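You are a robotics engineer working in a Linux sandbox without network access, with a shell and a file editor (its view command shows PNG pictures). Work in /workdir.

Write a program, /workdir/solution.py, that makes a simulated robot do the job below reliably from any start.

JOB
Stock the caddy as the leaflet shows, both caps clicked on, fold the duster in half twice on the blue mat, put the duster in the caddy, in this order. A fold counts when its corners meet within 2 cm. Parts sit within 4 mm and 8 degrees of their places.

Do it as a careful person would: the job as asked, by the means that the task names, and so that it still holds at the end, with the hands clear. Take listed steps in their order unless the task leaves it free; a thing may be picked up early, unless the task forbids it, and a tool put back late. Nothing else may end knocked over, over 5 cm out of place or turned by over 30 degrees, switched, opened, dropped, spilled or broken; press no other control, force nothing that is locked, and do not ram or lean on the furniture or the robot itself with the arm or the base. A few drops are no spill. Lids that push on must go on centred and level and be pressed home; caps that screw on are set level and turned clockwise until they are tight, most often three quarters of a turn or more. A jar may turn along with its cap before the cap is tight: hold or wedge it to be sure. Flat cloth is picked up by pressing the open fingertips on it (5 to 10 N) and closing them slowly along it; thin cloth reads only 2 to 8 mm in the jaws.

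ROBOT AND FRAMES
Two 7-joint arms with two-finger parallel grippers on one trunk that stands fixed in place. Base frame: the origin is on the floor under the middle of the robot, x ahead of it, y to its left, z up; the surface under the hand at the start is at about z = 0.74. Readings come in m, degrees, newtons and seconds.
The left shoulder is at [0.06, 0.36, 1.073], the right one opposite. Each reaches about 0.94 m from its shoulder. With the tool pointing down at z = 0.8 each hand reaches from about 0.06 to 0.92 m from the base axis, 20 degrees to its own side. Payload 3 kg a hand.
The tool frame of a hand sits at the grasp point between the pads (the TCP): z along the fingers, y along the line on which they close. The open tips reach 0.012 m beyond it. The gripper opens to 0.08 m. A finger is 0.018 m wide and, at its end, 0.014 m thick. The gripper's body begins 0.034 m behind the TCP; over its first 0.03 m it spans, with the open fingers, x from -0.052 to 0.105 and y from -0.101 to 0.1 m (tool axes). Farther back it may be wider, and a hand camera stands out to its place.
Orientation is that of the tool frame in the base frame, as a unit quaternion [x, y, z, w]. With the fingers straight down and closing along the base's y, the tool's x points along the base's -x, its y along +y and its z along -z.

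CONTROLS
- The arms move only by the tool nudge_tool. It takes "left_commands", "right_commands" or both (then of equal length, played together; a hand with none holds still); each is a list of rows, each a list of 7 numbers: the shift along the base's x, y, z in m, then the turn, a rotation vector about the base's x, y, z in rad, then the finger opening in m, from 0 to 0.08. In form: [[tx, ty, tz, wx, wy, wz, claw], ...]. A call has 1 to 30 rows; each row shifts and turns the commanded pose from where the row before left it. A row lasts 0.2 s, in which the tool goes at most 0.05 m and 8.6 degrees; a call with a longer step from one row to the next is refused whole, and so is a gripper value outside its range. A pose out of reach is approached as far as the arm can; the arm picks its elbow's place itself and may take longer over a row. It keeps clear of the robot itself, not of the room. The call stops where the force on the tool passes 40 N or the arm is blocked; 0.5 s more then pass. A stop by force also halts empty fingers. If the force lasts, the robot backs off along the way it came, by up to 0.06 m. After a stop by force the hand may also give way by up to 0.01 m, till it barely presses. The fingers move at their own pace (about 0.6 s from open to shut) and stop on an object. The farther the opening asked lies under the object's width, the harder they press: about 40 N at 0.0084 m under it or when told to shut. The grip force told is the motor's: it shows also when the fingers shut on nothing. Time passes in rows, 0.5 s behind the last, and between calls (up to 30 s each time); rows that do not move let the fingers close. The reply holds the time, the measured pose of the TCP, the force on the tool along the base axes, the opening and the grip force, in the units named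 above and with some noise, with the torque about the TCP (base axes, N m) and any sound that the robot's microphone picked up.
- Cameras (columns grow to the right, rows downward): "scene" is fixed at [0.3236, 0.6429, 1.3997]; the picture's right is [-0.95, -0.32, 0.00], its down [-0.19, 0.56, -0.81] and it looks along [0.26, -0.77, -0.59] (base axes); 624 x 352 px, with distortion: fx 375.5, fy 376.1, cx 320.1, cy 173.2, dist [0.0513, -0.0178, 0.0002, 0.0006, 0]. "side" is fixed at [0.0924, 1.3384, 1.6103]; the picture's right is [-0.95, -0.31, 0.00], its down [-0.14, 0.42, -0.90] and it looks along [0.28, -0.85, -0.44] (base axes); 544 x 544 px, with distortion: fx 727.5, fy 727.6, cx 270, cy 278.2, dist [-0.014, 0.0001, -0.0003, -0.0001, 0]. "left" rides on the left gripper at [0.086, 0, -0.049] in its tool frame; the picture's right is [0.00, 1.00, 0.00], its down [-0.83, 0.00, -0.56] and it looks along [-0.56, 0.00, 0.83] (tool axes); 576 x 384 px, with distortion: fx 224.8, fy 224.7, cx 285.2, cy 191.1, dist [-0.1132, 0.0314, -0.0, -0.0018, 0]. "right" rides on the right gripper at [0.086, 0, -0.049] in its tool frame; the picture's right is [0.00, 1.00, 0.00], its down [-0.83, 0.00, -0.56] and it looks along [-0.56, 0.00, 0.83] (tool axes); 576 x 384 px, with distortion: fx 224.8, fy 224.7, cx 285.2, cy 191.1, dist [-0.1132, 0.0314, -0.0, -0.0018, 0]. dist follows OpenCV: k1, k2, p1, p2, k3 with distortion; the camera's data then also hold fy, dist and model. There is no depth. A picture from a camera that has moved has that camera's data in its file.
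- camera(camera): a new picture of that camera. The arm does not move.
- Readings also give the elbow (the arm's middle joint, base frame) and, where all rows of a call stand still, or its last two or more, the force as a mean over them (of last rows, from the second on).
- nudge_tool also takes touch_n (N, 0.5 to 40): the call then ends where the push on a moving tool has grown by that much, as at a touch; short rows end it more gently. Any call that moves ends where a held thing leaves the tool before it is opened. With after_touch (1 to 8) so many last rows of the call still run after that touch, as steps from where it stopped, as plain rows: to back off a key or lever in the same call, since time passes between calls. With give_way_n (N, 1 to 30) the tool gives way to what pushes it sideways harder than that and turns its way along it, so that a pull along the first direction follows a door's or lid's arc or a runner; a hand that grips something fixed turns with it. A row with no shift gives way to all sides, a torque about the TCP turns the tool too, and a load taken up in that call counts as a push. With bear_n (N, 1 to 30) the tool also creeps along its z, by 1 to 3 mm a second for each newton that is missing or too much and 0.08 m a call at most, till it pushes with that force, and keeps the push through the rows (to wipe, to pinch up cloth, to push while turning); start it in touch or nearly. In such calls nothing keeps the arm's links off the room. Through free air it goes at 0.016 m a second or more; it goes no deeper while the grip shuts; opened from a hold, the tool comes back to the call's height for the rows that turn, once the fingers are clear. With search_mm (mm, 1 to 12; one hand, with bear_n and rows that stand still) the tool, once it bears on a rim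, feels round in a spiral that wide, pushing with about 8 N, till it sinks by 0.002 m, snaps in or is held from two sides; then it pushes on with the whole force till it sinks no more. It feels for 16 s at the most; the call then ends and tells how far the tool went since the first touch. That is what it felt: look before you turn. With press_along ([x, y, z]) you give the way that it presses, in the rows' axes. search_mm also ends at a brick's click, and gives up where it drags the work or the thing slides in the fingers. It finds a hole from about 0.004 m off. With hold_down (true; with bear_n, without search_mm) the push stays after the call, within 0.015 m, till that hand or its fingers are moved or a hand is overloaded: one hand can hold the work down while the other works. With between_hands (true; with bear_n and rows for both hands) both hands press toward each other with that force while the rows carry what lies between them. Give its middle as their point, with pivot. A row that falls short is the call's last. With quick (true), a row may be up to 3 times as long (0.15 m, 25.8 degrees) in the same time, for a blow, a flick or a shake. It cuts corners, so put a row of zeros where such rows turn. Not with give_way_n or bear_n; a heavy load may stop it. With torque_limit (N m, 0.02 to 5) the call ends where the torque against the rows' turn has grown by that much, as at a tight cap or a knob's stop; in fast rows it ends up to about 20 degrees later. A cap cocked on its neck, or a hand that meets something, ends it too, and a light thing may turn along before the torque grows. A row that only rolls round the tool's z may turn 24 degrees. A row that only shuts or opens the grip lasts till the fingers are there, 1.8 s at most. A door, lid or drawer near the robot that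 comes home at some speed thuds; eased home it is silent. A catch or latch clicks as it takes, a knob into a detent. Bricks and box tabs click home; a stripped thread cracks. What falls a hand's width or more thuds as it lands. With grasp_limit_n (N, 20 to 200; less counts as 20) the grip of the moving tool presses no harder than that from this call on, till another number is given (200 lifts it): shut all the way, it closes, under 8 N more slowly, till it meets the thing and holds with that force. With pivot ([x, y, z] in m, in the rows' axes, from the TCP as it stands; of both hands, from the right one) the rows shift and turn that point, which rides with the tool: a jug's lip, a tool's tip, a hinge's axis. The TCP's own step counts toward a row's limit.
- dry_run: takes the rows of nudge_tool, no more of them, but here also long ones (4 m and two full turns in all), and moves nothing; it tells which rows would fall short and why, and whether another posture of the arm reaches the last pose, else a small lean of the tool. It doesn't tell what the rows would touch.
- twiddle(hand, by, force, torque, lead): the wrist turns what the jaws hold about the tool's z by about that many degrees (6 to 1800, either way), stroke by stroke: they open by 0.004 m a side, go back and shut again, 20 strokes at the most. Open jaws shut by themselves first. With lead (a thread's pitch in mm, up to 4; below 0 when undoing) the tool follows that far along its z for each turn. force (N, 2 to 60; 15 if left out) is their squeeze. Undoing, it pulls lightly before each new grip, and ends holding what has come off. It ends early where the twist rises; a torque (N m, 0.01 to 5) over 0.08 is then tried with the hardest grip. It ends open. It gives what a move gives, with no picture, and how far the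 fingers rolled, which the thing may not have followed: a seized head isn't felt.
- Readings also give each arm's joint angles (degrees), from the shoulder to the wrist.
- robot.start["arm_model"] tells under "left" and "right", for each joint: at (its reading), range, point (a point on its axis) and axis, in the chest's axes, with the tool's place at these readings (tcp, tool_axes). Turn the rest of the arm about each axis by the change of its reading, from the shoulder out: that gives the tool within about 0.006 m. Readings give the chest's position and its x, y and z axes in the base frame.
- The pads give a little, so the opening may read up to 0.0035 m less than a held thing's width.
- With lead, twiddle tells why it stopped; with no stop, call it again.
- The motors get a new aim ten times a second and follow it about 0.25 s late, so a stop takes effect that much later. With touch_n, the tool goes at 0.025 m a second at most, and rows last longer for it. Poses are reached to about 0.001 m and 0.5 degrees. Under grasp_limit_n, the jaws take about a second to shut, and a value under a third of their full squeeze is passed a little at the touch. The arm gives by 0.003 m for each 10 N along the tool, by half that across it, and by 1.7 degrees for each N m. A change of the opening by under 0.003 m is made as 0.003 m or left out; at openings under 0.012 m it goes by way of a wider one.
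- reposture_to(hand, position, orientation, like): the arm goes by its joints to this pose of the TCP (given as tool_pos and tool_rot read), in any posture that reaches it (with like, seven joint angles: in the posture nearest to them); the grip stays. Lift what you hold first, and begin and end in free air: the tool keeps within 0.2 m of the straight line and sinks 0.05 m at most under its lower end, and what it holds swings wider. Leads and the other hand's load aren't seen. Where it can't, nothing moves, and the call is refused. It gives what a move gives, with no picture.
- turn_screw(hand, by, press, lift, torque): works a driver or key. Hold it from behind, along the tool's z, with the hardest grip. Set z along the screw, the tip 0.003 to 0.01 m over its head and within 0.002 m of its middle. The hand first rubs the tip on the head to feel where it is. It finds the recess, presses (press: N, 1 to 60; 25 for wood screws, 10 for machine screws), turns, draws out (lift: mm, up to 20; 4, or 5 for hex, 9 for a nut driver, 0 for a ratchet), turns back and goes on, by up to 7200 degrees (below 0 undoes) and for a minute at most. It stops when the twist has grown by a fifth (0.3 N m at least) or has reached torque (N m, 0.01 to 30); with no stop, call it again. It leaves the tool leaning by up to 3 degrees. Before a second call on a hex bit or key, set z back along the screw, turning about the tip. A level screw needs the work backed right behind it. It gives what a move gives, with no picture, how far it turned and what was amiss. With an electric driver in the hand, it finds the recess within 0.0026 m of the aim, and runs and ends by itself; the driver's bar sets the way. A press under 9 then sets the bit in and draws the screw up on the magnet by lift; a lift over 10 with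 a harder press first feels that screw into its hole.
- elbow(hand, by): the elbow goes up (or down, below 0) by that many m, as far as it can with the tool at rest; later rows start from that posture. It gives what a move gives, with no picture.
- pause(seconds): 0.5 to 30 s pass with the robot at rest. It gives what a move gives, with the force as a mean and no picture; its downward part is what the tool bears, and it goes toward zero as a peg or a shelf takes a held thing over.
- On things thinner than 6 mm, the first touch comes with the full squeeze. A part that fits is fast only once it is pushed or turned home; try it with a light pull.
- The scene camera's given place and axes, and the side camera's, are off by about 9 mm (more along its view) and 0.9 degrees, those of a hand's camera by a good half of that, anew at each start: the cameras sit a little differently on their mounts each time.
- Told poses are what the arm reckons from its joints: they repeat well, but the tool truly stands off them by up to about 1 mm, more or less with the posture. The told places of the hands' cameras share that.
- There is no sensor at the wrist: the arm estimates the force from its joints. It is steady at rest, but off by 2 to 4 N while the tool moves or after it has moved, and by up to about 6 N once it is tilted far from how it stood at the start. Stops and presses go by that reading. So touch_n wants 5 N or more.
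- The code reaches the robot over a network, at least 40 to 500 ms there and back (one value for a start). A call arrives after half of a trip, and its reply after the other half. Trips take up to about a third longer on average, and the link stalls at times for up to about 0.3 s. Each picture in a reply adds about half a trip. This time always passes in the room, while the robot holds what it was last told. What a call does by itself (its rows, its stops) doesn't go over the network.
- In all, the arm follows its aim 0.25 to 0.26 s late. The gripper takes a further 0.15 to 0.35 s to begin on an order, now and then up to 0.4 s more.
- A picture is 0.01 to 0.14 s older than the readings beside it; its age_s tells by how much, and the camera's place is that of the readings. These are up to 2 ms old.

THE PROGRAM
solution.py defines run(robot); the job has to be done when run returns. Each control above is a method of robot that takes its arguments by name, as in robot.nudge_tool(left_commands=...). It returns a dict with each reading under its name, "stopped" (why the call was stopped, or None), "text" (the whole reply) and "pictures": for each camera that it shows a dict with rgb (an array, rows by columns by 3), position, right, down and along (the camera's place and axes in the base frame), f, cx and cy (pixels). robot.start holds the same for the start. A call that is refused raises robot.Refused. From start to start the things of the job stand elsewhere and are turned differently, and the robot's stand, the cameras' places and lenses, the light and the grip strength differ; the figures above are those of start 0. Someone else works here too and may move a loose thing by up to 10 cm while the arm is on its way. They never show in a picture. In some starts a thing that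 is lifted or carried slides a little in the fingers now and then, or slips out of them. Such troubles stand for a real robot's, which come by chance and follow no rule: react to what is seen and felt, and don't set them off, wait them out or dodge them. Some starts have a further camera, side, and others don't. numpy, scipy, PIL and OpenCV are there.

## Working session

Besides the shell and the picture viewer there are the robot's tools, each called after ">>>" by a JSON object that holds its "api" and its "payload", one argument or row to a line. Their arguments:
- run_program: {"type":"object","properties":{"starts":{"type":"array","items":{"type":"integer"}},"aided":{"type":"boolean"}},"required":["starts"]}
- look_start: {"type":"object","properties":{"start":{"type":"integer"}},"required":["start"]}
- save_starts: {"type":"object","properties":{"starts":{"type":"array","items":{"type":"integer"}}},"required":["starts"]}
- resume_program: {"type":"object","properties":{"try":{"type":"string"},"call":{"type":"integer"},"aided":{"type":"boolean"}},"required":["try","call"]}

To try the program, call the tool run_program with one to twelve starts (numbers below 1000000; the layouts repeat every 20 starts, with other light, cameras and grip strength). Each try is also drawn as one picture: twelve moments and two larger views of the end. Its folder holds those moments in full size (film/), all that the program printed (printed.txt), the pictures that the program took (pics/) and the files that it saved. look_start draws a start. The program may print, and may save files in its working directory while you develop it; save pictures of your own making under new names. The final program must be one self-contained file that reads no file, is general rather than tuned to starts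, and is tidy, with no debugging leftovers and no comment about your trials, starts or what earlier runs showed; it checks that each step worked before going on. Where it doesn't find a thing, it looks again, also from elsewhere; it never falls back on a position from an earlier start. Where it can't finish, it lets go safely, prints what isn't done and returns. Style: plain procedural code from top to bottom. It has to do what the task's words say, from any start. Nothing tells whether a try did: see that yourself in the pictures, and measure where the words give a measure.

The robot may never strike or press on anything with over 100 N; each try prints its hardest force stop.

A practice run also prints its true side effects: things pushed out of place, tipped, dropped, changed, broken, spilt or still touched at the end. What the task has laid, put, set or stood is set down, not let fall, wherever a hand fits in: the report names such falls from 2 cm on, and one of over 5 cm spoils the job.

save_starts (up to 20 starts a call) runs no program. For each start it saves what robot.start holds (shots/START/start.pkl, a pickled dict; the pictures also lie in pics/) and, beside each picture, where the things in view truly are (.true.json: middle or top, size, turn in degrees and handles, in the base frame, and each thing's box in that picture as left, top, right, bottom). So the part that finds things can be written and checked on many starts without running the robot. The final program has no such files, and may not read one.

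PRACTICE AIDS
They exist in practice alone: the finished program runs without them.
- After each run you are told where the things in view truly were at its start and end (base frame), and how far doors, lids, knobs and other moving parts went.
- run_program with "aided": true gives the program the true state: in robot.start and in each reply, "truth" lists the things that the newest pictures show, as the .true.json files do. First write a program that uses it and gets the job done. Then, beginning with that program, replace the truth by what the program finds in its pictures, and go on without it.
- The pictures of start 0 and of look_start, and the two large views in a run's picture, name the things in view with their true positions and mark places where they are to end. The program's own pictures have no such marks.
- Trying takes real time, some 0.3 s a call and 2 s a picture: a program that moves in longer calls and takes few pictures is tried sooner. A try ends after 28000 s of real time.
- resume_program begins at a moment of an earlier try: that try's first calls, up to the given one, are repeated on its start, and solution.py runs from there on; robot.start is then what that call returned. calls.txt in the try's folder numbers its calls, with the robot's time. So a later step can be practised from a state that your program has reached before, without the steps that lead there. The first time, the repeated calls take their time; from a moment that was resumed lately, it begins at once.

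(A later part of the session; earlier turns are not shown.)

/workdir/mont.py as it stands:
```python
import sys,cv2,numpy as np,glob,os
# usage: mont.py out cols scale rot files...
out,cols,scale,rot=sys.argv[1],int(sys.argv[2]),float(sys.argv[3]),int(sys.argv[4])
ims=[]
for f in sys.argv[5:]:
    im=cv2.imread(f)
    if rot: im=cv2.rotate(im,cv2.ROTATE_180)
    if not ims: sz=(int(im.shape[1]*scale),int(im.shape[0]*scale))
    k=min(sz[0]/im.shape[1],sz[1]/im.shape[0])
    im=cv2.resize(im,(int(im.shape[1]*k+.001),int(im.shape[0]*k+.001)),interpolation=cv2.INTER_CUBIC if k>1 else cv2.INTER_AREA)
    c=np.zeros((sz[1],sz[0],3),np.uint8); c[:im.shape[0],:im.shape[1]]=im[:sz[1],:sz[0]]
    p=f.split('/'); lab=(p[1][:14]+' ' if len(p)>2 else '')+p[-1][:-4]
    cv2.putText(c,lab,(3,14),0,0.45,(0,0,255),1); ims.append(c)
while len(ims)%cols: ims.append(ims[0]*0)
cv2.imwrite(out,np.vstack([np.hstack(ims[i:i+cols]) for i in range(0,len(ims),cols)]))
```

```bash
cd /workdir && cat src/d_stock.py
```

```text
# ---------------------------------------------------------------- keeping the hand clear

# The hand as boxes in the tool frame: from x, to x, half the width in y, from and to how far behind the TCP.
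HAND_BOXES = [(-0.024, 0.024, 0.103, 0.034, 0.11), (-0.033, 0.033, 0.103, 0.06, 0.15),
              (-0.053, 0.0, 0.022, 0.044, 0.1), (0.0, 0.107, 0.02, 0.038, 0.1)]
HAND_CORNERS = np.vstack([grid(box[:2], (-box[2], box[2]), (-box[3], -box[4])) for box in HAND_BOXES])
SHELF_CORNER = np.array([0.2, -0.03])            # of the shelves beside the table, from the mat's near right corner


def arm_points(hand, place, along):
    """Where the wrist and the elbow come to be, and the side to which the forearm bulges."""
    knuckle = place - 0.207 * along - SHOULDERS[hand]
    outward = unit(knuckle - (knuckle @ along) * along)
    wrist = knuckle - 0.088 * outward
    span, way = np.linalg.norm(wrist), unit(wrist)
    ahead = (span ** 2 + 0.327 ** 2 - 0.393 ** 2) / (2 * span)
    elbow = ahead * way + np.sqrt(max(0.327 ** 2 - ahead ** 2, 0)) * unit(UP - way[2] * way)
    return wrist + SHOULDERS[hand], elbow + SHOULDERS[hand], np.cross(along, outward) * np.sign(SHOULDERS[hand][1])


def spare_reach(hand, place, angles):
    """How far the arm is from being stretched or folded up in this pose; negative where it cannot take it."""
    yaw, lean = np.append(angles, 0)[:2]
    if abs(yaw - middle_yaw(hand, place)) > 150 - abs(lean):
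        return -1.0
    wrist = arm_points(hand, place, facing(*np.ravel(angles)).apply(UP))[0]
    span = np.linalg.norm(wrist - SHOULDERS[hand])
    return min(0.705 - span, span - 0.23)


def wrist_balls(hand, place, along):
    """Balls (x, y, z, radius) that fill the wrist and the forearm."""
    wrist, elbow, bulge = arm_points(hand, place, along)
    back = unit(elbow - wrist)
    return np.array([(*(place - behind * along), 0.048) for behind in (0.13, 0.16, 0.19, 0.22, 0.25)]
                    + [(*wrist, 0.06), (*(wrist + 0.06 * bulge), 0.05), (*(wrist + 0.06 * bulge + 0.1 * back), 0.04),
                       (*(wrist + 0.2 * back), 0.065)])


def arm_balls(hand, place, angles):
    """The whole hand and forearm as balls, for the other hand to keep clear of."""
    turn = facing(*np.ravel(angles))
    skin = np.vstack([grid(np.linspace(low, high, 3), np.linspace(-half, half, int(half / 0.015) + 1), (-near, -far))
                      for low, high, half, near, far in HAND_BOXES])
    return np.vstack([np.c_[place + turn.apply(skin), np.zeros(len(skin))], wrist_balls(hand, place, turn.apply(UP))])


def clearance(hand, place, angles, opening, points):
    """How near the hand and the forearm come to points or balls."""
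    turn = facing(*np.ravel(angles))
    local = turn.inv().apply(points[:, :3] - place)
    fingers = [(-0.01, 0.01, opening / 2 + 0.015, -TIP, 0.01), (-0.012, 0.012, opening / 2 + 0.028, 0.01, 0.04)]
    gaps = [np.linalg.norm(points[:, :3] - ball[:3], axis=1) - ball[3] for ball in wrist_balls(hand, place, turn.apply(UP))]
    for low, high, half, near, far in HAND_BOXES + fingers:
        outside = np.abs(local - ((low + high) / 2, 0, -(near + far) / 2)) - ((high - low) / 2, half, (far - near) / 2)
        gaps.append(np.linalg.norm(np.maximum(outside, 0), axis=1) + np.minimum(outside.max(axis=1), 0))
    return np.min(gaps - points[:, 3:].sum(axis=1), initial=1.0)


def room_around(job, hand, place, angles, opening, points):
    """How near the arm comes to the points, the table and the shelves."""
    turn = facing(*np.ravel(angles))
    wrist, elbow, _ = arm_points(hand, place, turn.apply(UP))
    corners = place + turn.apply(HAND_CORNERS)
    beyond = on_mat(job, np.vstack([corners, place - 0.26 * turn.apply(UP), wrist])) - SHELF_CORNER
    shelves = np.linalg.norm(np.maximum(beyond, 0), axis=1) + np.minimum(beyond.max(axis=1), 0)
    shelves[-2:] -= 0.052
    post = np.linalg.norm(on_mat(job, elbow) - SHELF_CORNER + 0.02) - 0.17
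    return min(clearance(hand, place, angles, opening, points), shelves.min(), post, corners[:, 2].min() - TABLE)


def obstacles(job, but=()):
    """Points on the leaflet, the post of the shelves, the caddy and the parts."""
    board = board_points(np.linspace(-LEAFLET_HALF, LEAFLET_HALF, 22), np.linspace(0, 1, 16))
    prop = np.array([(0.193 - 0.1 * k, y, 0.185 * k) for y in (-0.19, 0.19) for k in np.linspace(0, 1, 8)])
    post = grid(*SHELF_CORNER, np.arange(0, 0.7, 0.015))
    rim = np.linspace(-0.09, 0.09, 13)
    caddy = np.vstack([grid(np.linspace(-0.032, 0.032, 5), rim, BLOCK_TOP), grid(TRAY_MIDDLE - 0.09, rim, 0.02),
                       grid(TRAY_MIDDLE + rim, (-0.09, 0.09), 0.02)])
    points = [placed(np.vstack([board, prop]), job["leaflet"]), placed(post, job["mat"]), placed(caddy, job["caddy"])]
    return np.vstack(points + [hull_of(name, *pose) for name, pose in job["parts"].items() if name not in but])


def travel(job, hand, goal, angles, claw=None):
    """Goes up, across and down to the goal, on a way that keeps clear of everything; returns why it stopped."""
    angles = np.append(angles, [0, 0])[:3]
    start, start_angles, points = tool_pos(job, hand), tool_angles(job, hand), obstacles(job)
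    inward = unit(mat_point(job, 0.1, 0.35) - (start + goal)[:2] / 2)
    ways = []
    for extra, aside in ((0, 0), (0.05, 0), (0, 0.07), (0.1, 0), (0.05, 0.07), (0.05, 0.14), (0.16, 0), (0.22, 0.07)):
        height = min(max(start[2], goal[2], TABLE + 0.13) + extra, max(start[2], goal[2], TABLE + 0.36)) - TABLE
        way = [(at(start, height), start_angles), (at(goal, height), angles), (goal, angles)]
        if aside:
            way[1:1] = [(at(start[:2] + aside * inward, height), start_angles), (at(goal[:2] + aside * inward, height), angles)]
        gaps = [room_around(job, hand, first + k * (last - first), first_angles + k * (last_angles - first_angles), OPEN, points)
                for (first, first_angles), (last, last_angles) in zip(way, way[1:-1]) for k in np.linspace(0, 1, 13)]
        ways.append((min(gaps), way))
        if min(gaps) >= min(0.012, gaps[0] - 0.002, gaps[-1] - 0.002):
            break
    return follow(job, {hand: max(ways, key=lambda way: way[0])[1]}, claw=claw, rest=1) or tuck_elbow(job, hand)


def look_from(job, xy, height, yaw, lean=0.0):
    """A picture of the right hand's camera from about this pose, drawn toward the open mat where need be."""
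    points, inward = obstacles(job), unit(mat_point(job, 0.15, 0.35) - xy[:2])
    for k in range(16):
        place = at(xy[:2] + 0.015 * k * inward, height)
        if room_around(job, "right", place, (yaw, lean), OPEN, points) > 0.015 and spare_reach("right", place, (yaw, lean)) > 0:
            break
    travel(job, "right", place, (yaw, lean))
    return look(job, "right")


def best_angles(job, place, opening, but, leans, lift):
    """The yaw and lean with which the right hand has most room at a place and above it."""
    points = obstacles(job, but)
    points = points[np.linalg.norm(points[:, :2] - place[:2], axis=1) < 0.35]
    yaw_now, outward = tool_angles(job, "right")[0], middle_yaw("right", place) - 45

    def merit(angles):
        reach = min(spare_reach("right", place + rise * UP, angles) for rise in (0, lift))
        if reach < 0:
            return reach - 1
        room = min(room_around(job, "right", place + rise * UP, angles, opening, points) for rise in (0, lift / 2, lift))
        from_duster = clearance("right", place, angles, opening, job["heap"])
        bumps = sum(np.linalg.norm(place[:2] - spot[:2]) < 0.03 and np.abs(angles - tried).max() < 25 for spot, tried in job["bumps"])
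        return (min(room, 0.016) + 0.3 * min(from_duster, 0.012) + 0.2 * min(reach, 0.015) - 1e-4 * abs(angles[1])
                - 1e-5 * abs(angles[0] - yaw_now) - 4e-5 * max(abs(angles[0] - outward) - 80, 0) - 0.02 * bumps)

    return max(grid(outward + np.arange(-105, 186, 7.5), leans), key=merit)


# ---------------------------------------------------------------- stocking the caddy

def find_heap(job, views):
    """Points inside the crumpled duster."""
    points = placed(grid(np.arange(0, 0.5, 0.012), np.arange(0, MAT_SIZE[1], 0.012), (0.005, 0.02, 0.035, 0.05)), job["mat"])
    pixels = [project(view, points)[:, None] for view in views]
    seen = np.array([sample(view["masks"]["seen"], own)[:, 0] for view, own in zip(views, pixels)])
    yellow = np.array([sample(view["masks"]["yellow"], own)[:, 0] for view, own in zip(views, pixels)])
    return points[(yellow * seen).sum(axis=0) > np.maximum(0.8 * seen.sum(axis=0), 1.5)]


def survey(job):
    """Finds the mat, the leaflet, the caddy and the parts, and how the right hand's camera sits on its mount."""
    views = [make_view(job, hand, job["now"]["pictures"][hand]) for hand in HANDS]
    follow(job, {hand: [(at(tool_pos(job, hand), 0.38), None)] for hand in HANDS})
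    for ahead in (0.42, 0.58, 0.32):
        follow(job, {"left": [(at((ahead, 0.32), 0.38), -70)], "right": [(at((ahead, -0.2), 0.4), (0, -15))]}, rest=1)
        views += [look(job, hand) for hand in HANDS]
        job["mat"], mat_rating = find_mat(views)
        job["caddy"], caddy_rating = find_caddy(views, (*mat_point(job, 0.25, 0.25), 0), (0.24, 0.24, 180))
        if min(mat_rating, caddy_rating) > 0.4:
            break
    else:
        raise RuntimeError("the mat or the caddy was not found")
    job["leaflet"], _ = find_leaflet(job, views)
    views += [look_from(job, mat_point(job, ahead, left), 0.26, yaw) for ahead, left, yaw in ((0.16, 0.42, 0), (0.26, 0.2, 0))]
    close = [look_from(job, job["caddy"][:2] + ahead * heading(yaw), height, yaw)
             for yaw, height, ahead in ((-75, 0.13, 0.02), (0, 0.13, 0.0), (0, 0.13, 0.08), (80, 0.13, 0.02))]
    rough, _ = find_caddy(close, job["caddy"], (0.12, 0.12, 36))
    values, share = fit_caddy(job, close + views[-1:], rough, np.zeros(6))
    print("calib", values.round(4), share)
    job["caddy"], job["mount"]["right"] = values[:3], values[3:]
    views = [mounted(view, values[3:]) for view in views[1:-2:2] + views[-2:] + close]
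    job["mat"], _ = find_mat(views, job["mat"])
    job["leaflet"], _ = find_leaflet(job, views)
    job["heap"] = find_heap(job, views)
    for name in PARTS:
        pose, rating = find_standing(job, views, name, mat_point(job, 0.3, 0.33), 0.33)
        print(name, pose[0].round(4), round(rating, 2))
        if rating > 0.2:
            job["parts"][name] = pose


def update_things(job, view, held=None):
    """Follows the caddy and the loose parts that the view shows, in case someone has moved them."""
    pose, share = fit_caddy(job, [view], job["caddy"])
    outline = caddy_outline(view, job["caddy"])
    near = np.linalg.norm(view["place"][:2] - job["caddy"][:2]) < 0.22
    if near and share < 0.5 and unhidden(job, outline).mean() > 0.5:
        pose, share = fit_caddy(job, [view], find_caddy([view], job["caddy"], (0.12, 0.12, 48))[0])
        print("caddy sought", pose, share)
    if near and share > 0.6 and unhidden(job, outline).mean() > 0.4:
        job["caddy"] = pose
        job["parts"].update({name: (seat_of(job, name), UP) for name in job["stocked"]})
    for name, (foot, axis) in list(job["parts"].items()):
        rating, count = rate_part([past_others(job, view, name)], name, foot, axis)
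        if name not in job["stocked"] + [held] and count[0] > 0.9 and rating[0] < 0.2:
            pose, rating = find_standing(job, [view], name, foot, 0.12)
            print("  moved?", name, pose[0].round(4), round(rating, 2))
            if rating > 0.55:
                job["parts"][name] = pose


def search_part(job, name):
    """Looks for a part from one place after another."""
    views = []
    job["parts"].pop(name, None)
    for ahead, left, yaw in ((0.14, 0.36, 0), (0.28, 0.2, 0), (0.24, 0.42, -60), (0.2, 0.36, 80), (0.08, 0.2, 20)):
        views.append(look_from(job, mat_point(job, ahead, left), 0.24, yaw))
        pose, rating = find_standing(job, views, name, mat_point(job, 0.3, 0.33), 0.38)
        print("  search", name, pose[0].round(4), round(rating, 2))
        if len(views) > 1 and rating > 0.4:
            job["parts"][name] = pose
            return
    raise RuntimeError(f"the {name} was not found")


def seat_of(job, name):
    """Where the foot of a part belongs."""
    part = PARTS[name]
    if "on" in part:
        return seat_of(job, part["on"]) + part["seat"] / 1000 * UP
    return placed([(0, HOLES[part["hole"]][0], FLOOR)], job["caddy"])[0]


def pick_part(job, name):
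    """Grips a standing part; returns its foot and axis in the tool frame, or None."""
    part = PARTS[name]
    width, grip = part["radius"] / 500, part["grip"] / 1000
    opening = width + 0.018
    hover = max(0.125, part["height"] / 1000 + 0.035)
    for _ in range(4):
        if name not in job["parts"]:
            search_part(job, name)
        before = {other: pose[0] for other, pose in job["parts"].items()}
        angles = best_angles(job, at(before[name], grip), opening, [name], (0, 10, 20, 30, -15, -30), 0.12)
        travel(job, "right", at(before[name], hover), angles, opening)
        view = look(job, "right")
        update_things(job, view)
        pose, rating = find_standing(job, [view], name, job["parts"][name][0], 0.02)
        print("hover", name, angles.round(), pose[0].round(4), round(rating, 2))
        if rating < 0.4:
            del job["parts"][name]
            continue
        job["parts"][name] = pose
        if all(np.linalg.norm(job["parts"][other][0] - foot) < 0.006 for other, foot in before.items()):
            break
    else:
        return None

    grip = max(grip, 0.014 + 0.006 * abs(np.sin(np.radians(angles[1]))))
    if move(job, "right", at(pose[0], grip), angles, step=0.02, rest=1):
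        job["bumps"].append((pose[0], angles))
        return None
    set_claw(job, ["right"], 0, grasp_limit_n=30)
    print("  grip", tool_pos(job, "right"), jaw_width(job, "right"))
    if abs(jaw_width(job, "right") - width + 0.001) > 0.004:
        set_claw(job, ["right"], opening)
        return None
    del job["parts"][name]
    into_tool = tool_rot(job, "right").inv()
    return into_tool.apply(pose[0] - tool_pos(job, "right")) * (1, 0, 1), unit(into_tool.apply(UP) * (1, 0, 1))


def held_pose(job, held):
    return tool_pos(job, "right") + tool_rot(job, "right").apply(held[0]), tool_rot(job, "right").apply(held[1])


def still_held(job, name):
    return jaw_width(job, "right") > 0.008


def track_held(job, view, name, held):
    """How the part lies in the fingers now: it may have slid or swung between the pads."""
    def slid(values):
        values = np.asarray(values, float)
        swing = Rotation.from_rotvec(values[..., 3:] * (0, 1, 0), degrees=True)
        return swing.apply(held[0]) + values[..., :3], swing.apply(held[1])

    def pose_of(values):
        return held_pose(job, slid(values))

    (foot, axis), share = fit_part(job, [view], name, pose_of, [np.zeros(4)], (0.0002, 0.0003, 0.0015, 1.5))
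    first = share
    if share < 0.6:
        rough, _ = best_pose(lambda values: rate_part([view], name, *pose_of(values))[0],
                             (0, 0, 0.004, 0), (0.009, 0, 0.021, 40), (0.003, 1, 0.003, 5))
        starts = [rough + (x, 0, -0.6 * x, swing) for x in (-0.004, 0, 0.004) for swing in (-6, 0, 6)]
        starts += [(0, 0, down, swing) for down in (0, 0.003, 0.006) for swing in (-6, 0, 6)]
        moved, moved_share = fit_part(job, [view], name, pose_of, starts, (0.002, 0.0003, 0.003, 6))
        if moved_share > share + 0.15:
            (foot, axis), share = moved, moved_share
    into_tool = tool_rot(job, "right").inv()
    new = into_tool.apply(foot - tool_pos(job, "right")), into_tool.apply(axis)
    print("  held", round(first, 2), round(share, 2), ((new[0] - held[0]) * 1000).round(1), (57.3 * (new[1] - held[1])).round(1))
    return new, share


def bring_over(job, held, goal, yaw):
    """The hand's place and angles that set the held part upright with its foot at the goal."""
    angles = (yaw, np.degrees(np.arctan2(-held[1][0], -held[1][2])))
    return goal - facing(*angles).apply(held[0]), angles


def push_home(job, name, held, seat):
    """Lowers the part into its hole or clicks the cap on; returns whether it is home."""
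    def left_to_go():
        return held_pose(job, held)[0][2] - seat[2]

    is_cap = "on" in PARTS[name]
    job["heard"] = ""
    shift(job, "right", -(left_to_go() + 0.004) * UP, step=0.0025, touch_n=6)
    print("  touch", round(left_to_go(), 4), job["heard"], ((held_pose(job, held)[0] - seat) * 1000).round(1))
    if left_to_go() > 0.006:
        play(job, {"right": [[0] * 7] * 4}, bear_n=6, search_mm=4, press_along=[0, 0, -1])
        shift(job, "right", -(left_to_go() + 0.004) * UP, step=0.0025, touch_n=6)
        print("  searched", round(left_to_go(), 4), job["heard"], ((held_pose(job, held)[0] - seat) * 1000).round(1))
    if is_cap and "snap" not in job["heard"] and left_to_go() < 0.006:
        shift(job, "right", -(left_to_go() + 0.011) * UP, step=0.0015, touch_n=28, grasp_limit_n=45)
        print("  pressed", round(left_to_go(), 4), job["heard"])
    return "snap" in job["heard"] if is_cap else left_to_go() < 0.006


def is_seated(job, view, name):
    """Whether the view shows the part in its place; its exact foot is noted."""
    seat = seat_of(job, name)
    (foot, _), share = fit_part(job, [view], name, lambda xy: (np.append(xy, seat[2]), UP), [seat[:2]], (0.003, 0.003), BLOCK_TOP + 0.003)
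    print("  seated", name, ((foot - seat) * 1000).round(1), round(share, 2))
    return share > 0.5 and np.linalg.norm(foot - seat) < 0.004


def place_part(job, name, held):
    """Carries the held part to its place and lets go of it there."""
    part = PARTS[name]
    base = part.get("on")
    opening = part["radius"] / 500 + 0.012
    mouth = (PARTS[base]["height"] - part["seat"]) / 1000 if base else BLOCK_TOP - FLOOR
    shift(job, "right", (TABLE + 0.118 - held_pose(job, held)[0][2]) * UP, step=0.025)
    for _ in range(4):
        if not still_held(job, name):
            break
        place, (_, lean) = bring_over(job, held, seat_of(job, name), 0)
        yaw = best_angles(job, at(seat_of(job, name), place[2] - TABLE), opening, [base], [lean], 0.06)[0]
        if travel(job, "right", *bring_over(job, held, seat_of(job, name) + (mouth + 0.015) * UP, yaw)) and still_held(job, name):
            job["bumps"].append((seat_of(job, name), (yaw, lean)))
            continue
        if not still_held(job, name):
            break
        view, planned = look(job, "right"), seat_of(job, name)
        held, _ = track_held(job, view, name, held)
        job["parts"][name] = held_pose(job, held)
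        update_things(job, view, name)
        del job["parts"][name]
        seat = seat_of(job, name)
        print("  over", yaw.round(), job["caddy"].round(4))
        if np.linalg.norm(seat - planned) > 0.008:
            continue
        move(job, "right", *bring_over(job, held, seat + (mouth + 0.003) * UP, yaw), step=0.006, rest=1)
        if push_home(job, name, held, seat):
            break
        shift(job, "right", (mouth + 0.02) * UP, step=0.01)
    else:
        raise RuntimeError(f"the {name} does not go into its place")
    set_claw(job, ["right"], opening)
    move(job, "right", at(tool_pos(job, "right"), max(0.135, tool_pos(job, "right")[2] - TABLE)), step=0.02, rest=1)


def stock_part(job, name):
    for _ in range(6):
        held = pick_part(job, name)
        if held is None:
            continue
        place_part(job, name, held)
        view = look(job, "right")
        update_things(job, view)
        if is_seated(job, view, name):
            job["stocked"].append(name)
            job["parts"][name] = (seat_of(job, name), UP)
            return
    raise RuntimeError(f"the {name} is not in its place")
```

```bash
cd /workdir && cat src/e_cloth.py src/t_common.py src/t_stock.py src/t_cloth.py
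```

```text
# ---------------------------------------------------------------- spreading the duster

PINCH = 0.03                     # the opening with which the fingertips are set on the cloth


def work_line(job):
    """How far from the mat's right edge the middle of the free part of the mat lies."""
    caddy = placed(grid((BLOCK_HALF[0], TRAY_MIDDLE - BLOCK_HALF[1]), (-BLOCK_HALF[1], BLOCK_HALF[1]), 0), job["caddy"])
    return max((on_mat(job, caddy)[:, 1].max() + MAT_SIZE[1]) / 2, MAT_SIZE[1] - 0.22)


def park_left(job):
    travel(job, "left", at((0.42, max(mat_point(job, 0, MAT_SIZE[1])[1] + 0.2, 0.36)), 0.3), -70)


def area_of(outline):
    return cv2.contourArea(outline.astype(np.float32), True)


def duster_outline(job, view, height=0.002):
    """The duster's outline, anticlockwise in steps of 2 mm, or None."""
    ahead, left = np.arange(-0.1, 0.62, 0.001), np.arange(-0.02, 0.9, 0.001)
    pixels = project(view, placed(grid(ahead, left, height), job["mat"])).reshape(len(ahead), len(left), 2)
    yellow = sample(view["masks"]["yellow"], pixels) > 0.5
    yellow = cv2.morphologyEx(yellow.astype(np.uint8), cv2.MORPH_OPEN, np.ones((3, 3)))
    yellow = cv2.morphologyEx(yellow, cv2.MORPH_CLOSE, np.ones((5, 5)))
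    contour = max(cv2.findContours(yellow, cv2.RETR_EXTERNAL, cv2.CHAIN_APPROX_NONE)[0], key=cv2.contourArea, default=None)
    if contour is None or cv2.contourArea(contour) < 3000:
        return None
    line = placed(np.c_[ahead[contour[:, 0, 1]], left[contour[:, 0, 0]], np.zeros(len(contour))], job["mat"])[:, :2]
    line = ndimage.gaussian_filter1d(line[::int(np.sign(area_of(line)))], 1.5, axis=0, mode="wrap")
    along = np.cumsum(np.linalg.norm(line - np.roll(line, 1, axis=0), axis=1))
    steps = np.arange(0, along[-1], 0.002)
    return np.c_[np.interp(steps, along, line[:, 0], period=along[-1]), np.interp(steps, along, line[:, 1], period=along[-1])]


def look_down(job, xy, height):
    """A view with the right hand's camera straight above this place."""
    angles = (165, -24)
    return look_from(job, xy - facing(*angles).apply(CAMERA_PLACE)[:2], height, *angles)


def see_duster(job, height=0.33):
    """The duster's outline as seen from above it."""
    for _ in range(5):
        job["claw"]["right"] = OPEN
        view = look_down(job, job["duster"], height)
        outline = duster_outline(job, view)
        if outline is None:
            job["duster"] = mat_point(job, 0.2, 0.6 if on_mat(job, job["duster"])[1] < 0.4 else 0.25)
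            continue
        job["duster"] = (outline.min(axis=0) + outline.max(axis=0)) / 2
        job["view"] = view
        if np.linalg.norm(job["duster"] - view["place"][:2]) < 0.07:
            return outline
    raise RuntimeError("the duster was not found")


def tips_of(outline):
    """The outline's outward corners, each with how much it looks like a corner of the cloth itself."""
    def turning(reach):
        before, after = outline - np.roll(outline, reach, axis=0), np.roll(outline, -reach, axis=0) - outline
        return wrap(bearing(after.T) - bearing(before.T)), after - before

    (near, _), (middle, inward), (far, _) = turning(5), turning(11), turning(20)
    sharp = near + middle
    tips = []
    for index in np.flatnonzero((sharp == ndimage.maximum_filter1d(sharp, 15, mode="wrap")) & (middle > 25)):
        square = np.exp(-((middle[index] - 88) / 22) ** 2 - ((far[index] - middle[index] - 3) / 25) ** 2
                        - (max(middle[index] - near[index] - 8, 0) / 20) ** 2)
        tips.append({"index": index, "place": outline[index], "inward": unit(inward[index]), "turn": middle[index],
                     "corner": max(square, 0.45 * np.clip((middle[index] - 40) / 60, 0, 1))})
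    return tips


def pair_merit(outline, first, second):
    """How much it promises to lift the duster by two tips, the second of which follows the first."""
    chord = second["place"] - first["place"]
    between = np.roll(outline, -first["index"], axis=0)[:(second["index"] - first["index"]) % len(outline) + 1]
    bulge = (between - first["place"]) @ heading(bearing(chord) - 90)
    length = np.linalg.norm(chord)
    straight = np.exp(-(bulge.max() / 0.012) ** 2 - (bulge.min() / 0.025) ** 2)
    corners = first["corner"] + second["corner"] + 2 * first["corner"] * second["corner"]
    return (0.1 < length < 0.275) * (0.15 + corners) * (0.25 + straight) * (0.1 + length)


def within_reach(hand, place, angles):
    """The angles, tilted toward or away from the shoulder as far as it takes to reach the place."""
    across = np.append(heading(bearing(place - SHOULDERS[hand]) - 90), 0)
    options = []
    for tilt in (0, 8, -8, 16, -16, 24, -24, 32, 40):
        yaw, pitch, roll = (Rotation.from_rotvec(tilt * across, degrees=True) * facing(*angles) * DOWN.inv()).as_euler("ZYX", degrees=True)
        options.append(np.array([angles[0] + wrap(yaw - angles[0]), -pitch, roll]))
    return max(options, key=lambda option: min(spare_reach(hand, place, option), 0.012))


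def plan_pinch(job, spots, yaws):
    """The angles with which the hands best pinch at their spots, each near one of its yaws; None if there are none."""
    points, options = obstacles(job), {}
    for hand, spot in spots.items():
        place, options[hand] = at(spot, TIP), []
        for off, lean in grid((0, 25, -25, 45, -45, 70, -70, 90, -90, 135, -135, 180), (0, 15, -15, -28)):
            angles = np.array([middle_yaw(hand, place) + wrap(yaws[hand] + off - middle_yaw(hand, place)), lean])
            if (min(spare_reach(hand, place + rise * UP, angles) for rise in (0, 0.08)) > 0
                    and room_around(job, hand, place, angles, PINCH, points) > 0.008):
                options[hand].append((abs(off) / 90 + abs(lean) / 60, angles))
        options[hand].sort(key=lambda option: option[0])
    if len(spots) == 1:
        return next(((cost, {hand: angles}) for cost, angles in options[hand]), None)
    plans = []
    for left_cost, left in options["left"][:14]:
        balls = arm_balls("left", at(spots["left"], TIP), left)
        for right_cost, right in options["right"][:14]:
            gap = clearance("right", at(spots["right"], TIP), right, PINCH, balls)
            if gap > 0.01:
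                plans.append((left_cost + right_cost + 25 * max(0.04 - gap, 0), {"left": left, "right": right}))
    return min(plans, key=lambda plan: plan[0], default=None)


def pinch(job, spots, angles):
    """Pinches up the cloth at the spots; returns whether every hand has got hold of it."""
    both = len(spots) == 2
    for hand in reversed(HANDS):
        if hand in spots:
            aside = 0.12 * unit(SHOULDERS[hand][:2] - spots[hand] + 4 * (spots[hand] - spots["right"])) if both and hand == "left" else 0
            if travel(job, hand, at(spots[hand] + aside, 0.1), angles[hand], PINCH):
                return False
    if follow(job, {hand: [(at(spot, 0.1), angles[hand]), (at(spot, 0.035), angles[hand])] for hand, spot in spots.items()}, step=0.025):
        return False
    follow(job, {hand: [(at(spot, TIP + 0.004), angles[hand])] for hand, spot in spots.items()}, step=0.005, touch_n=7)
    closing = [[0] * 6 + [opening] for opening in [PINCH] * 4 + list(np.linspace(PINCH, 0, 9)) + [0] * 2]
    play(job, dict.fromkeys(spots, closing), bear_n=7)
    for hand in spots: say(job, " pinched " + hand, hand)
    follow(job, {hand: [(at(spot, 0.08), None)] for hand, spot in spots.items()}, step=0.02)
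    for hand in spots: say(job, " lifted " + hand, hand)
    return all(jaw_width(job, hand) > 0.0005 for hand in spots)


def let_go(job, hands):
    set_claw(job, hands, PINCH)
    follow(job, {hand: [(at(tool_pos(job, hand), max(0.12, tool_pos(job, hand)[2] - TABLE)), None)] for hand in hands}, step=0.025)
    if "left" in hands:
        shift(job, "left", 0.12 * np.append(unit((SHOULDERS["left"] + 3 * tool_pos(job, "left") - 4 * tool_pos(job, "right"))[:2]), 0))
        park_left(job)


def lay_out(job, hands):
    """Lifts the held duster till it hangs free, and draws it toward the robot while it sinks onto the mat."""
    places = {hand: tool_pos(job, hand)[:2] for hand in hands}
    angles = {hand: tool_angles(job, hand) for hand in hands}
    middle, line = np.mean(list(places.values()), axis=0), work_line(job)
    both = len(hands) == 2
    turn = wrap(job["mat"][2] + 90 - bearing(places["left"] - places["right"])) if both else 0
    length = 0.3 if both else 0.36
    far = min(on_mat(job, job["leaflet"])[0] - 0.03, 0.07 + length)

    def poses(centre, height, share):
        legs = {}
        for hand in hands:
            place = at(centre + placed([(*(places[hand] - middle), 0)], (0, 0, share * turn))[0, :2], height)
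            yaw = np.clip(angles[hand][0] + share * turn, *middle_yaw(hand, place) + np.array([-115, 115]))
            legs[hand] = place, within_reach(hand, place, np.array([yaw, *angles[hand][1:]]))
        return legs

    start = mat_point(job, far, line)
    way = [poses(middle, 0.2, 0)] + [poses(middle + k * (start - middle), length + 0.04, k) for k in (0, 0.25, 0.5, 0.75, 1)]
    follow(job, {hand: [legs[hand] for legs in way] for hand in hands}, step=0.03, rest=4)
    snap(job, "scene")
    way = [poses(mat_point(job, ahead, line), height, 1) for ahead, height in ((far, length), (far - 0.05, length - 0.04), (0.035, 0.022))]
    follow(job, {hand: [legs[hand] for legs in way] for hand in hands}, step=0.025)
    for hand in hands: say(job, " laid " + hand, hand)
    job["duster"] = mat_point(job, 0.035 + length / 2 - 0.03, line)


def choose_grip(job, outline):
    """Where the hands are to take hold of the duster next, and with which angles."""
    tips = tips_of(outline)
    pairs = sorted(((pair_merit(outline, first, second), i, k) for i, first in enumerate(tips) for k, second in enumerate(tips)), reverse=True)
    print(" tips", [(i, t["place"].round(3).tolist(), int(t["turn"]), round(float(t["corner"]), 2)) for i, t in enumerate(tips)])
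    print(" pairs", [(round(float(m), 3), i, k) for m, i, k in pairs[:4]])
    for merit, i, k in pairs[:6]:
        ends = [tip["place"] + 0.02 * tip["inward"] for tip in (tips[i], tips[k])]
        plans = []
        for left, right in (ends, ends[::-1]):
            way = bearing(left - right)
            plan = abs(wrap(way - 90)) < 110 and plan_pinch(job, {"left": left, "right": right}, {"left": way + 180, "right": way})
            if plan and merit > 0.08:
                plans.append((plan[0] + abs(wrap(way - 90)) / 90, {"left": left, "right": right}, plan[1]))
        if plans:
            return min(plans, key=lambda plan: plan[0])[1:]
    middle = outline.mean(axis=0)
    for tip in sorted(tips, key=lambda tip: -tip["corner"] - 8 * np.linalg.norm(tip["place"] - middle)):
        for hand in reversed(HANDS):
            spots = {hand: tip["place"] + 0.02 * tip["inward"]}
            plan = plan_pinch(job, spots, {hand: wrap(bearing(tip["inward"]) - middle_yaw(hand, spots[hand]), 180) + middle_yaw(hand, spots[hand])})
            if plan:
                return spots, plan[1]
    raise RuntimeError("the duster is out of reach")


def spread_duster(job):
    """Lifts and lays out the duster until it lies flat; returns its outline."""
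    for _ in range(ROUNDS):
        outline = see_duster(job)
        report(job, outline)
        (_, sides, _) = cv2.minAreaRect(outline.astype(np.float32))
        if min(sides) > 0.235 and area_of(outline) > 0.93 * sides[0] * sides[1]:
            return outline
        spots, angles = choose_grip(job, outline)
        draw(job, outline, spots, angles)
        if pinch(job, spots, angles):
            lay_out(job, list(spots))
        let_go(job, list(spots))
    raise RuntimeError("the duster does not lie flat")

def say(job, tag, hand='right'):
    n=job['now']
    print(tag, n['clock'], n[hand+'_tool_pos'], n[hand+'_wrist_force'], n[hand+'_gripper_width'], n[hand+'_gripper_force'], (n['stopped'] or '')[:20])
def begin(robot):
    return {'robot': robot, 'now': robot.start, 'claw': {h: (0.0 if robot.start[h+'_gripper_force']>3 else min(0.08,robot.start[h+'_gripper_width'])) for h in HANDS}, 'T': {}, 'heard':'',
      'balance':{}, 'mount':{h:np.zeros(6) for h in HANDS}, 'parts':{}, 'stocked':[], 'bumps':[], 'heap':np.zeros((0,3))}
_play = play
def play(job, rows, **o):
    s = _play(job, rows, **o)
    if s and 'as much as was asked' not in s: print('STOP', job['now']['clock'], s)
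    x={k:v for k,v in job['now'].items() if not k.startswith(('left_','right_','chest','text','clock','stopped','pict','truth','arm_m','head','stops so')) and 'joints allow' not in k}
    if x: print('NOTE', job['now']['clock'], x)
    return s
def dump(job):
    print('STATE', repr({k:(job[k].round(5).tolist()) for k in ('mat','leaflet','caddy')}|{'mount':job['mount']['right'].round(4).tolist()}))
ROUNDS=5
def snap(job,cam):
    r=job['robot'].camera(camera=cam)
    for t in r.get('truth',[]):
        if t['name']=='duster': job['T']=t
    return r
_look=look
def look(job,hand):
    real=job['robot']
    class Spy:
        def camera(self,camera):
            r=real.camera(camera=camera); job['rgb']=r['pictures'][camera]['rgb']
            for t in r.get('truth',[]):
                if t['name']=='duster': job['T']=t
            return r
    job['robot']=Spy()
    try: return _look(job,hand)
    finally: job['robot']=real
def report(job,outline):
    job['n']=job.get('n',0)+1
    s=cv2.minAreaRect(outline.astype(np.float32))[1]
    print('SEE',job['n'],job['now']['clock'],'area',round(area_of(outline),4),np.round(s,3),job['T'].get('lies_open'),job['T'].get('own_corners'))
    draw(job,outline,{},{})
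def draw(job,outline,spots,angles):
    if spots: print(' grip',{h:(spots[h].round(3).tolist(),np.round(angles[h]).tolist()) for h in spots})
    c=(outline.min(0)+outline.max(0))/2; t=np.arange(-0.2,0.2,0.00125)[:320]
    X=np.stack(np.broadcast_arrays(c[0]-t[:,None],c[1]-t[None,:],TABLE+0.002),-1)
    im=cv2.remap(job['rgb'][:,:,::-1].copy(),project(job['view'],X).astype(np.float32),None,cv2.INTER_CUBIC)
    px=lambda p:(int(round((c[1]-p[1]+.2)*800)),int(round((c[0]-p[0]+.2)*800)))
    for p in outline[::3]: cv2.circle(im,px(p),0,(255,255,255),-1)
    for i,p in enumerate(job['T'].get('own_corners',[])): cv2.circle(im,px(p),2,(0,0,255),-1); cv2.putText(im,str(i),px(p),0,.4,(0,0,255))
    for h,p in spots.items():
        d=heading(angles[h][0]+90)*0.015; cv2.line(im,px(p-d),px(p+d),(255,0,0) if h=='left' else (0,160,0),2)
    cv2.imwrite(f"see{job['n']:02d}.png",im)
    np.savez(f"see{job['n']:02d}.npz",outline=outline,corners=np.array(job['T'].get('own_corners',[])))
def restore(job,st):
    for k in ('mat','leaflet','caddy'): job[k]=np.array(st[k])
    job['mount']['right']=np.array(st['mount']); job['stocked']=list(PARTS); job['parts']={n:(seat_of(job,n),UP) for n in PARTS}
    job['duster']=mat_point(job,0.16,0.5)

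def run(robot):
    job = begin(robot)
    try:
        survey(job)
        for name in PARTS:
            stock_part(job, name)
    except RuntimeError as e: print('FAILED', e)
    dump(job)
    print(' '*2500)

def run(robot):
    job = begin(robot)
    restore(job,{'mat':[0.40096,-0.51544,0.24],'leaflet':[0.85336,-0.1006,3.24],'caddy':[0.66621,-0.38576,-0.154],'mount':[0.5074,-0.5396,-6.2138,0.3376,0.5252,-0.4082]})
    park_left(job)
    try: spread_duster(job)
    except RuntimeError as e: print('FAILED', e); report(job,see_duster(job))
    print(' '*2500)
```

```bash
cd /workdir && ls runs && ls runs/015_start0 && tail -25 runs/015_start0/calls.txt | cut -c1-200 && cat runs/015_start0/printed.txt | cut -c1-400 | head -70; python mont.py v/a.png 5 1 0 runs/015_start0/see*.png; cat dev.py
```

```text
002_start0
003_start19
004_start3
005_start3
006_start3
007_start3
008_start0
009_start10
009_start11
009_start2
009_start4
010_start7
011_start11
012_start113
012_start129
012_start22
012_start31
012_start44
012_start58
012_start65
012_start94
013_start31
014_start0
015_start0
calls.txt
film
film.png
pics
printed.txt
see01.npz
see01.png
see02.npz
see02.png
see03.npz
see03.png
see04.npz
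see04.png
see05.npz
see05.png
solution.py
148 314.6 s nudge_tool
149 320.9 s nudge_tool
150 321.0 s camera
151 325.7 s nudge_tool
152 327.2 s nudge_tool
153 328.6 s nudge_tool
154 330.0 s nudge_tool
155 333.1 s nudge_tool
156 338.0 s nudge_tool
157 338.1 s camera
158 344.7 s nudge_tool
159 348.4 s nudge_tool
160 350.9 s nudge_tool
161 352.3 s nudge_tool
162 358.7 s nudge_tool
163 360.1 s nudge_tool
164 365.2 s nudge_tool
165 365.3 s camera
166 370.0 s nudge_tool
167 371.4 s nudge_tool
168 372.9 s nudge_tool
169 374.3 s nudge_tool
170 377.3 s nudge_tool
171 382.2 s nudge_tool
172 382.3 s camera
SEE 1 182.1 area 0.0134 [0.183 0.103] 0.18 [[0.499, -0.024, 0.741], [0.554, -0.106, 0.741], [0.501, -0.079, 0.779], [0.604, 0.065, 0.741]]
 tips [(0, [0.496, -0.082], 49, 0.07), (1, [0.552, -0.102], 71, 0.56), (2, [0.572, -0.081], 72, 0.49), (3, [0.6, 0.06], 107, 0.45), (4, [0.558, 0.083], 45, 0.04), (5, [0.517, 0.064], 26, 0.0)]
 pairs [(0.256, 2, 3), (0.184, 1, 3), (0.112, 3, 1), (0.094, 3, 2)]
 grip {'left': ([0.581, 0.059], [-102.0, 0.0]), 'right': ([0.552, -0.08], [78.0, 15.0])}
STOP 203.9 stopped in row 12 (left hand): the held thing left the tool; the commanded pose is now the measured one
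 pinched left 203.9 [0.5807, 0.0573, 0.7569] [-0.6, -1.7, 4.2] 0.0044 0.9 stopped in row 12 (l
 pinched right 203.9 [0.5529, -0.0781, 0.7577] [-1.0, 0.0, 3.3] 0.0035 9.5 stopped in row 12 (l
 lifted left 205.4 [0.5807, 0.0595, 0.819] [1.1, 0.1, -0.3] 0.0027 39.7 
 lifted right 205.4 [0.5521, -0.0807, 0.8186] [-0.4, -0.5, -2.5] 0.0025 40.0 
 laid left 215.2 [0.4341, 0.0521, 0.7634] [1.2, 0.1, 5.0] 0.0029 40.1 
 laid right 215.2 [0.434, -0.0903, 0.7622] [0.4, -1.7, -0.2] 0.0025 39.9 
SEE 2 229.9 area 0.0308 [0.186 0.207] 0.42 [[0.595, -0.1, 0.744], [0.437, -0.127, 0.787], [0.417, -0.101, 0.741], [0.46, 0.025, 0.758]]
 tips [(0, [0.394, -0.027], 43, 0.02), (1, [0.403, -0.092], 40, 0.01), (2, [0.431, -0.133], 70, 0.48), (3, [0.49, -0.123], 26, 0.0), (4, [0.591, -0.099], 81, 0.87), (5, [0.541, 0.041], 26, 0.0), (6, [0.439, 0.077], 30, 0.0), (7, [0.397, 0.061], 64, 0.27)]
 pairs [(0.627, 2, 4), (0.246, 4, 5), (0.238, 3, 4), (0.154, 4, 2)]
 grip {'left': ([0.573, -0.09], [-170.0, 15.0]), 'right': ([0.439, -0.115], [10.0, 15.0])}
 pinched left 258.4 [0.5723, -0.0908, 0.7563] [-1.9, 0.3, 7.8] 0.0023 20.9 
 pinched right 258.4 [0.44, -0.114, 0.7554] [0.3, 0.2, 4.1] 0.0029 39.9 
 lifted left 259.8 [0.5727, -0.0884, 0.8169] [0.4, -0.9, 0.4] 0.0023 20.2 
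 lifted right 259.8 [0.4382, -0.1152, 0.8179] [-1.3, -0.5, -0.9] 0.0029 39.9 
 laid left 271.0 [0.4335, 0.05, 0.7625] [-1.3, -1.3, 3.0] 0.0025 20.3 
 laid right 271.0 [0.4346, -0.0879, 0.7621] [0.1, 1.3, -2.1] 0.0029 40.0 
SEE 3 285.3 area 0.0408 [0.197 0.256] 0.55 [[0.426, 0.073, 0.754], [0.426, -0.082, 0.771], [0.597, -0.042, 0.741], [0.663, 0.061, 0.751]]
 tips [(0, [0.415, -0.093], 114, 0.45), (1, [0.508, -0.13], 25, 0.0), (2, [0.648, -0.112], 55, 0.11), (3, [0.663, 0.057], 81, 0.91), (4, [0.417, 0.069], 130, 0.45)]
 pairs [(0.885, 3, 4), (0.202, 4, 3), (0.197, 2, 3), (0.111, 4, 0)]
 grip {'left': ([0.429, 0.053], [-3.0, 15.0]), 'right': ([0.649, 0.043], [177.0, 0.0])}
 pinched left 313.2 [0.4313, 0.0537, 0.7538] [1.3, -0.9, 7.7] 0.0032 9.2 
 pinched right 313.2 [0.6493, 0.0436, 0.7519] [-0.2, -1.1, 6.4] 0.002 40.2 
 lifted left 314.6 [0.4286, 0.0536, 0.817] [0.5, -1.4, -1.0] 0.0032 8.5 
 lifted right 314.6 [0.6473, 0.0422, 0.8153] [-0.5, 0.2, -0.7] 0.002 39.8 
 laid left 325.7 [0.4333, 0.0907, 0.762] [1.8, -1.3, 2.2] 0.0035 10.1 
 laid right 325.7 [0.434, -0.1284, 0.7609] [0.7, -0.3, 0.2] 0.0018 40.4 
SEE 4 338.0 area 0.0635 [0.27 0.27] 0.85 [[0.405, 0.102, 0.757], [0.629, 0.114, 0.752], [0.67, -0.156, 0.741], [0.413, -0.137, 0.762]]
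 tips [(0, [0.397, -0.116], 28, 0.0), (1, [0.406, -0.139], 47, 0.05), (2, [0.667, -0.154], 80, 0.87), (3, [0.628, 0.112], 81, 0.92), (4, [0.401, 0.106], 118, 0.45)]
 pairs [(0.77, 2, 3), (0.377, 3, 4), (0.327, 3, 2), (0.269, 1, 2)]
 grip {'left': ([0.619, 0.094], [-82.0, 0.0]), 'right': ([0.652, -0.14], [98.0, 0.0])}
 pinched left 358.7 [0.6193, 0.0942, 0.7538] [-0.9, -2.3, 6.4] 0.0025 40.4 
 pinched right 358.7 [0.6523, -0.1397, 0.7522] [-3.1, -1.4, 7.4] 0.0016 39.8 
 lifted left 360.1 [0.6186, 0.0949, 0.8157] [1.1, -1.1, 1.7] 0.0023 39.3 
 lifted right 360.1 [0.6516, -0.1402, 0.8162] [1.5, -0.1, 0.8] 0.0016 39.7 
 laid left 370.0 [0.4329, 0.1007, 0.7614] [1.1, -1.0, 1.5] 0.0023 40.0 
 laid right 370.0 [0.4343, -0.1371, 0.7624] [1.6, 1.4, 0.1] 0.0016 39.9 
SEE 5 382.2 area 0.0708 [0.267 0.276] 0.94 [[0.67, 0.129, 0.751], [0.401, 0.102, 0.745], [0.418, -0.148, 0.764], [0.648, -0.115, 0.741]]
                                                                                                                                                                                                                                                                                                                                                                                                                
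import json,cv2,numpy as np,glob
def load(f):
    f=f.replace('.png','')
    p=json.load(open(f+'.json'))
    for k in ('position','right','down','along','dist'): p[k]=np.array(p[k],float)
    p['rgb']=cv2.imread(f+'.png')[:,:,::-1].copy()
    return p
def K(p): return np.array([[p['f'],0,p['cx']],[0,p['fy'],p['cy']],[0,0,1]])
def proj(p,X):
    X=np.asarray(X,float); A=np.array([p['right'],p['down'],p['along']])
    c=(X-p['position'])@A.T; x=c[...,0]/c[...,2]; y=c[...,1]/c[...,2]; r=x*x+y*y
    k1,k2,p1,p2,k3=p['dist']; g=1+k1*r+k2*r*r+k3*r**3
    return np.stack([p['f']*(x*g+2*p1*x*y+p2*(r+2*x*x))+p['cx'],p['fy']*(y*g+p1*(r+2*y*y)+2*p2*x*y)+p['cy']],-1)
def ortho(p,c,z,half,res):
    t=np.arange(-half,half,res)
    X=np.stack(np.broadcast_arrays(c[0]-t[:,None],c[1]-t[None,:],z),-1)
    uv=proj(p,X).astype(np.float32)
    return cv2.remap(p['rgb'],uv[...,0],uv[...,1],cv2.INTER_CUBIC)
def ray(p,uv):
    x=cv2.undistortPoints(np.array(uv,float).reshape(-1,1,2),K(p),p['dist']).reshape(2)
    d=x[0]*p['right']+x[1]*p['down']+p['along']; return d/np.linalg.norm(d)
def tri(obs):
    A=np.zeros((3,3));b=np.zeros(3)
    for p,uv in obs:
        d=ray(p,uv);M=np.eye(3)-np.outer(d,d);A+=M;b+=M@p['position']
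    return np.linalg.solve(A,b)
import types,pickle
from scipy.spatial.transform import Rotation
def lib(*names):
    m=types.ModuleType('m'); src=''.join(open(f).read() for f in sorted(glob.glob('src/[a-s]_*.py')))
    open('/tmp/lib.py','w').write(src); exec(compile(src,'/tmp/lib.py','exec'),m.__dict__); return m
_A=np.array([[0,1,0],[-0.827,0,-0.5622],[-0.5622,0,0.827]])
def newjob(): return {'now':{},'balance':{},'mount':{'left':np.zeros(6),'right':np.zeros(6)},'parts':{}}
def view_of(S,job,f,w=0.08):
    p=load(f); h='left' if 'left' in f else 'right'
    Rm=Rotation.from_matrix(np.array([p['right'],p['down'],p['along']]).T@_A)
    job['now'].update({h+'_tool_pos':p['position']-Rm.apply([0.0855,0,-0.0488]),h+'_tool_rot':Rm.as_quat(),h+'_gripper_width':w})
    v=S.make_view(job,h,p); v['rgb']=p['rgb']; return v
def truths(s):
    T={}
    for f in glob.glob(f'shots/{s}/pics/*.true.json'):
        for t in json.load(open(f))['things']: T[t['name']+('_t' if 'top' in t else '')]=t
    return T
np.set_printoptions(precision=4,suppress=True,linewidth=200)
def overlay(S,v,name,foot,axis=np.array([0,0,1.]),half=60,k=3):
    _,P,_=S.part_outline(v,name,np.array(foot,float),axis); uv=S.project(v,P); c=uv.mean(0).round()
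    M=np.array([[k,0,-k*(c[0]-half)],[0,k,-k*(c[1]-half)]],float)
    im=cv2.warpAffine(np.clip(v['rgb'][:,:,::-1]*1.6,0,255).astype(np.uint8),M,(2*half*k,2*half*k),flags=cv2.INTER_CUBIC)
    for p in uv: cv2.circle(im,tuple(((p-c+half)*k).round().astype(int)),1,(0,255,255),-1)
    return cv2.rotate(im,cv2.ROTATE_180)
def sheet(ims,cols,f='v/a.png'):
    ims=list(ims)
    while len(ims)%cols: ims.append(ims[0]*0)
    cv2.imwrite(f,np.vstack([np.hstack(ims[i:i+cols]) for i in range(0,len(ims),cols)]))
```

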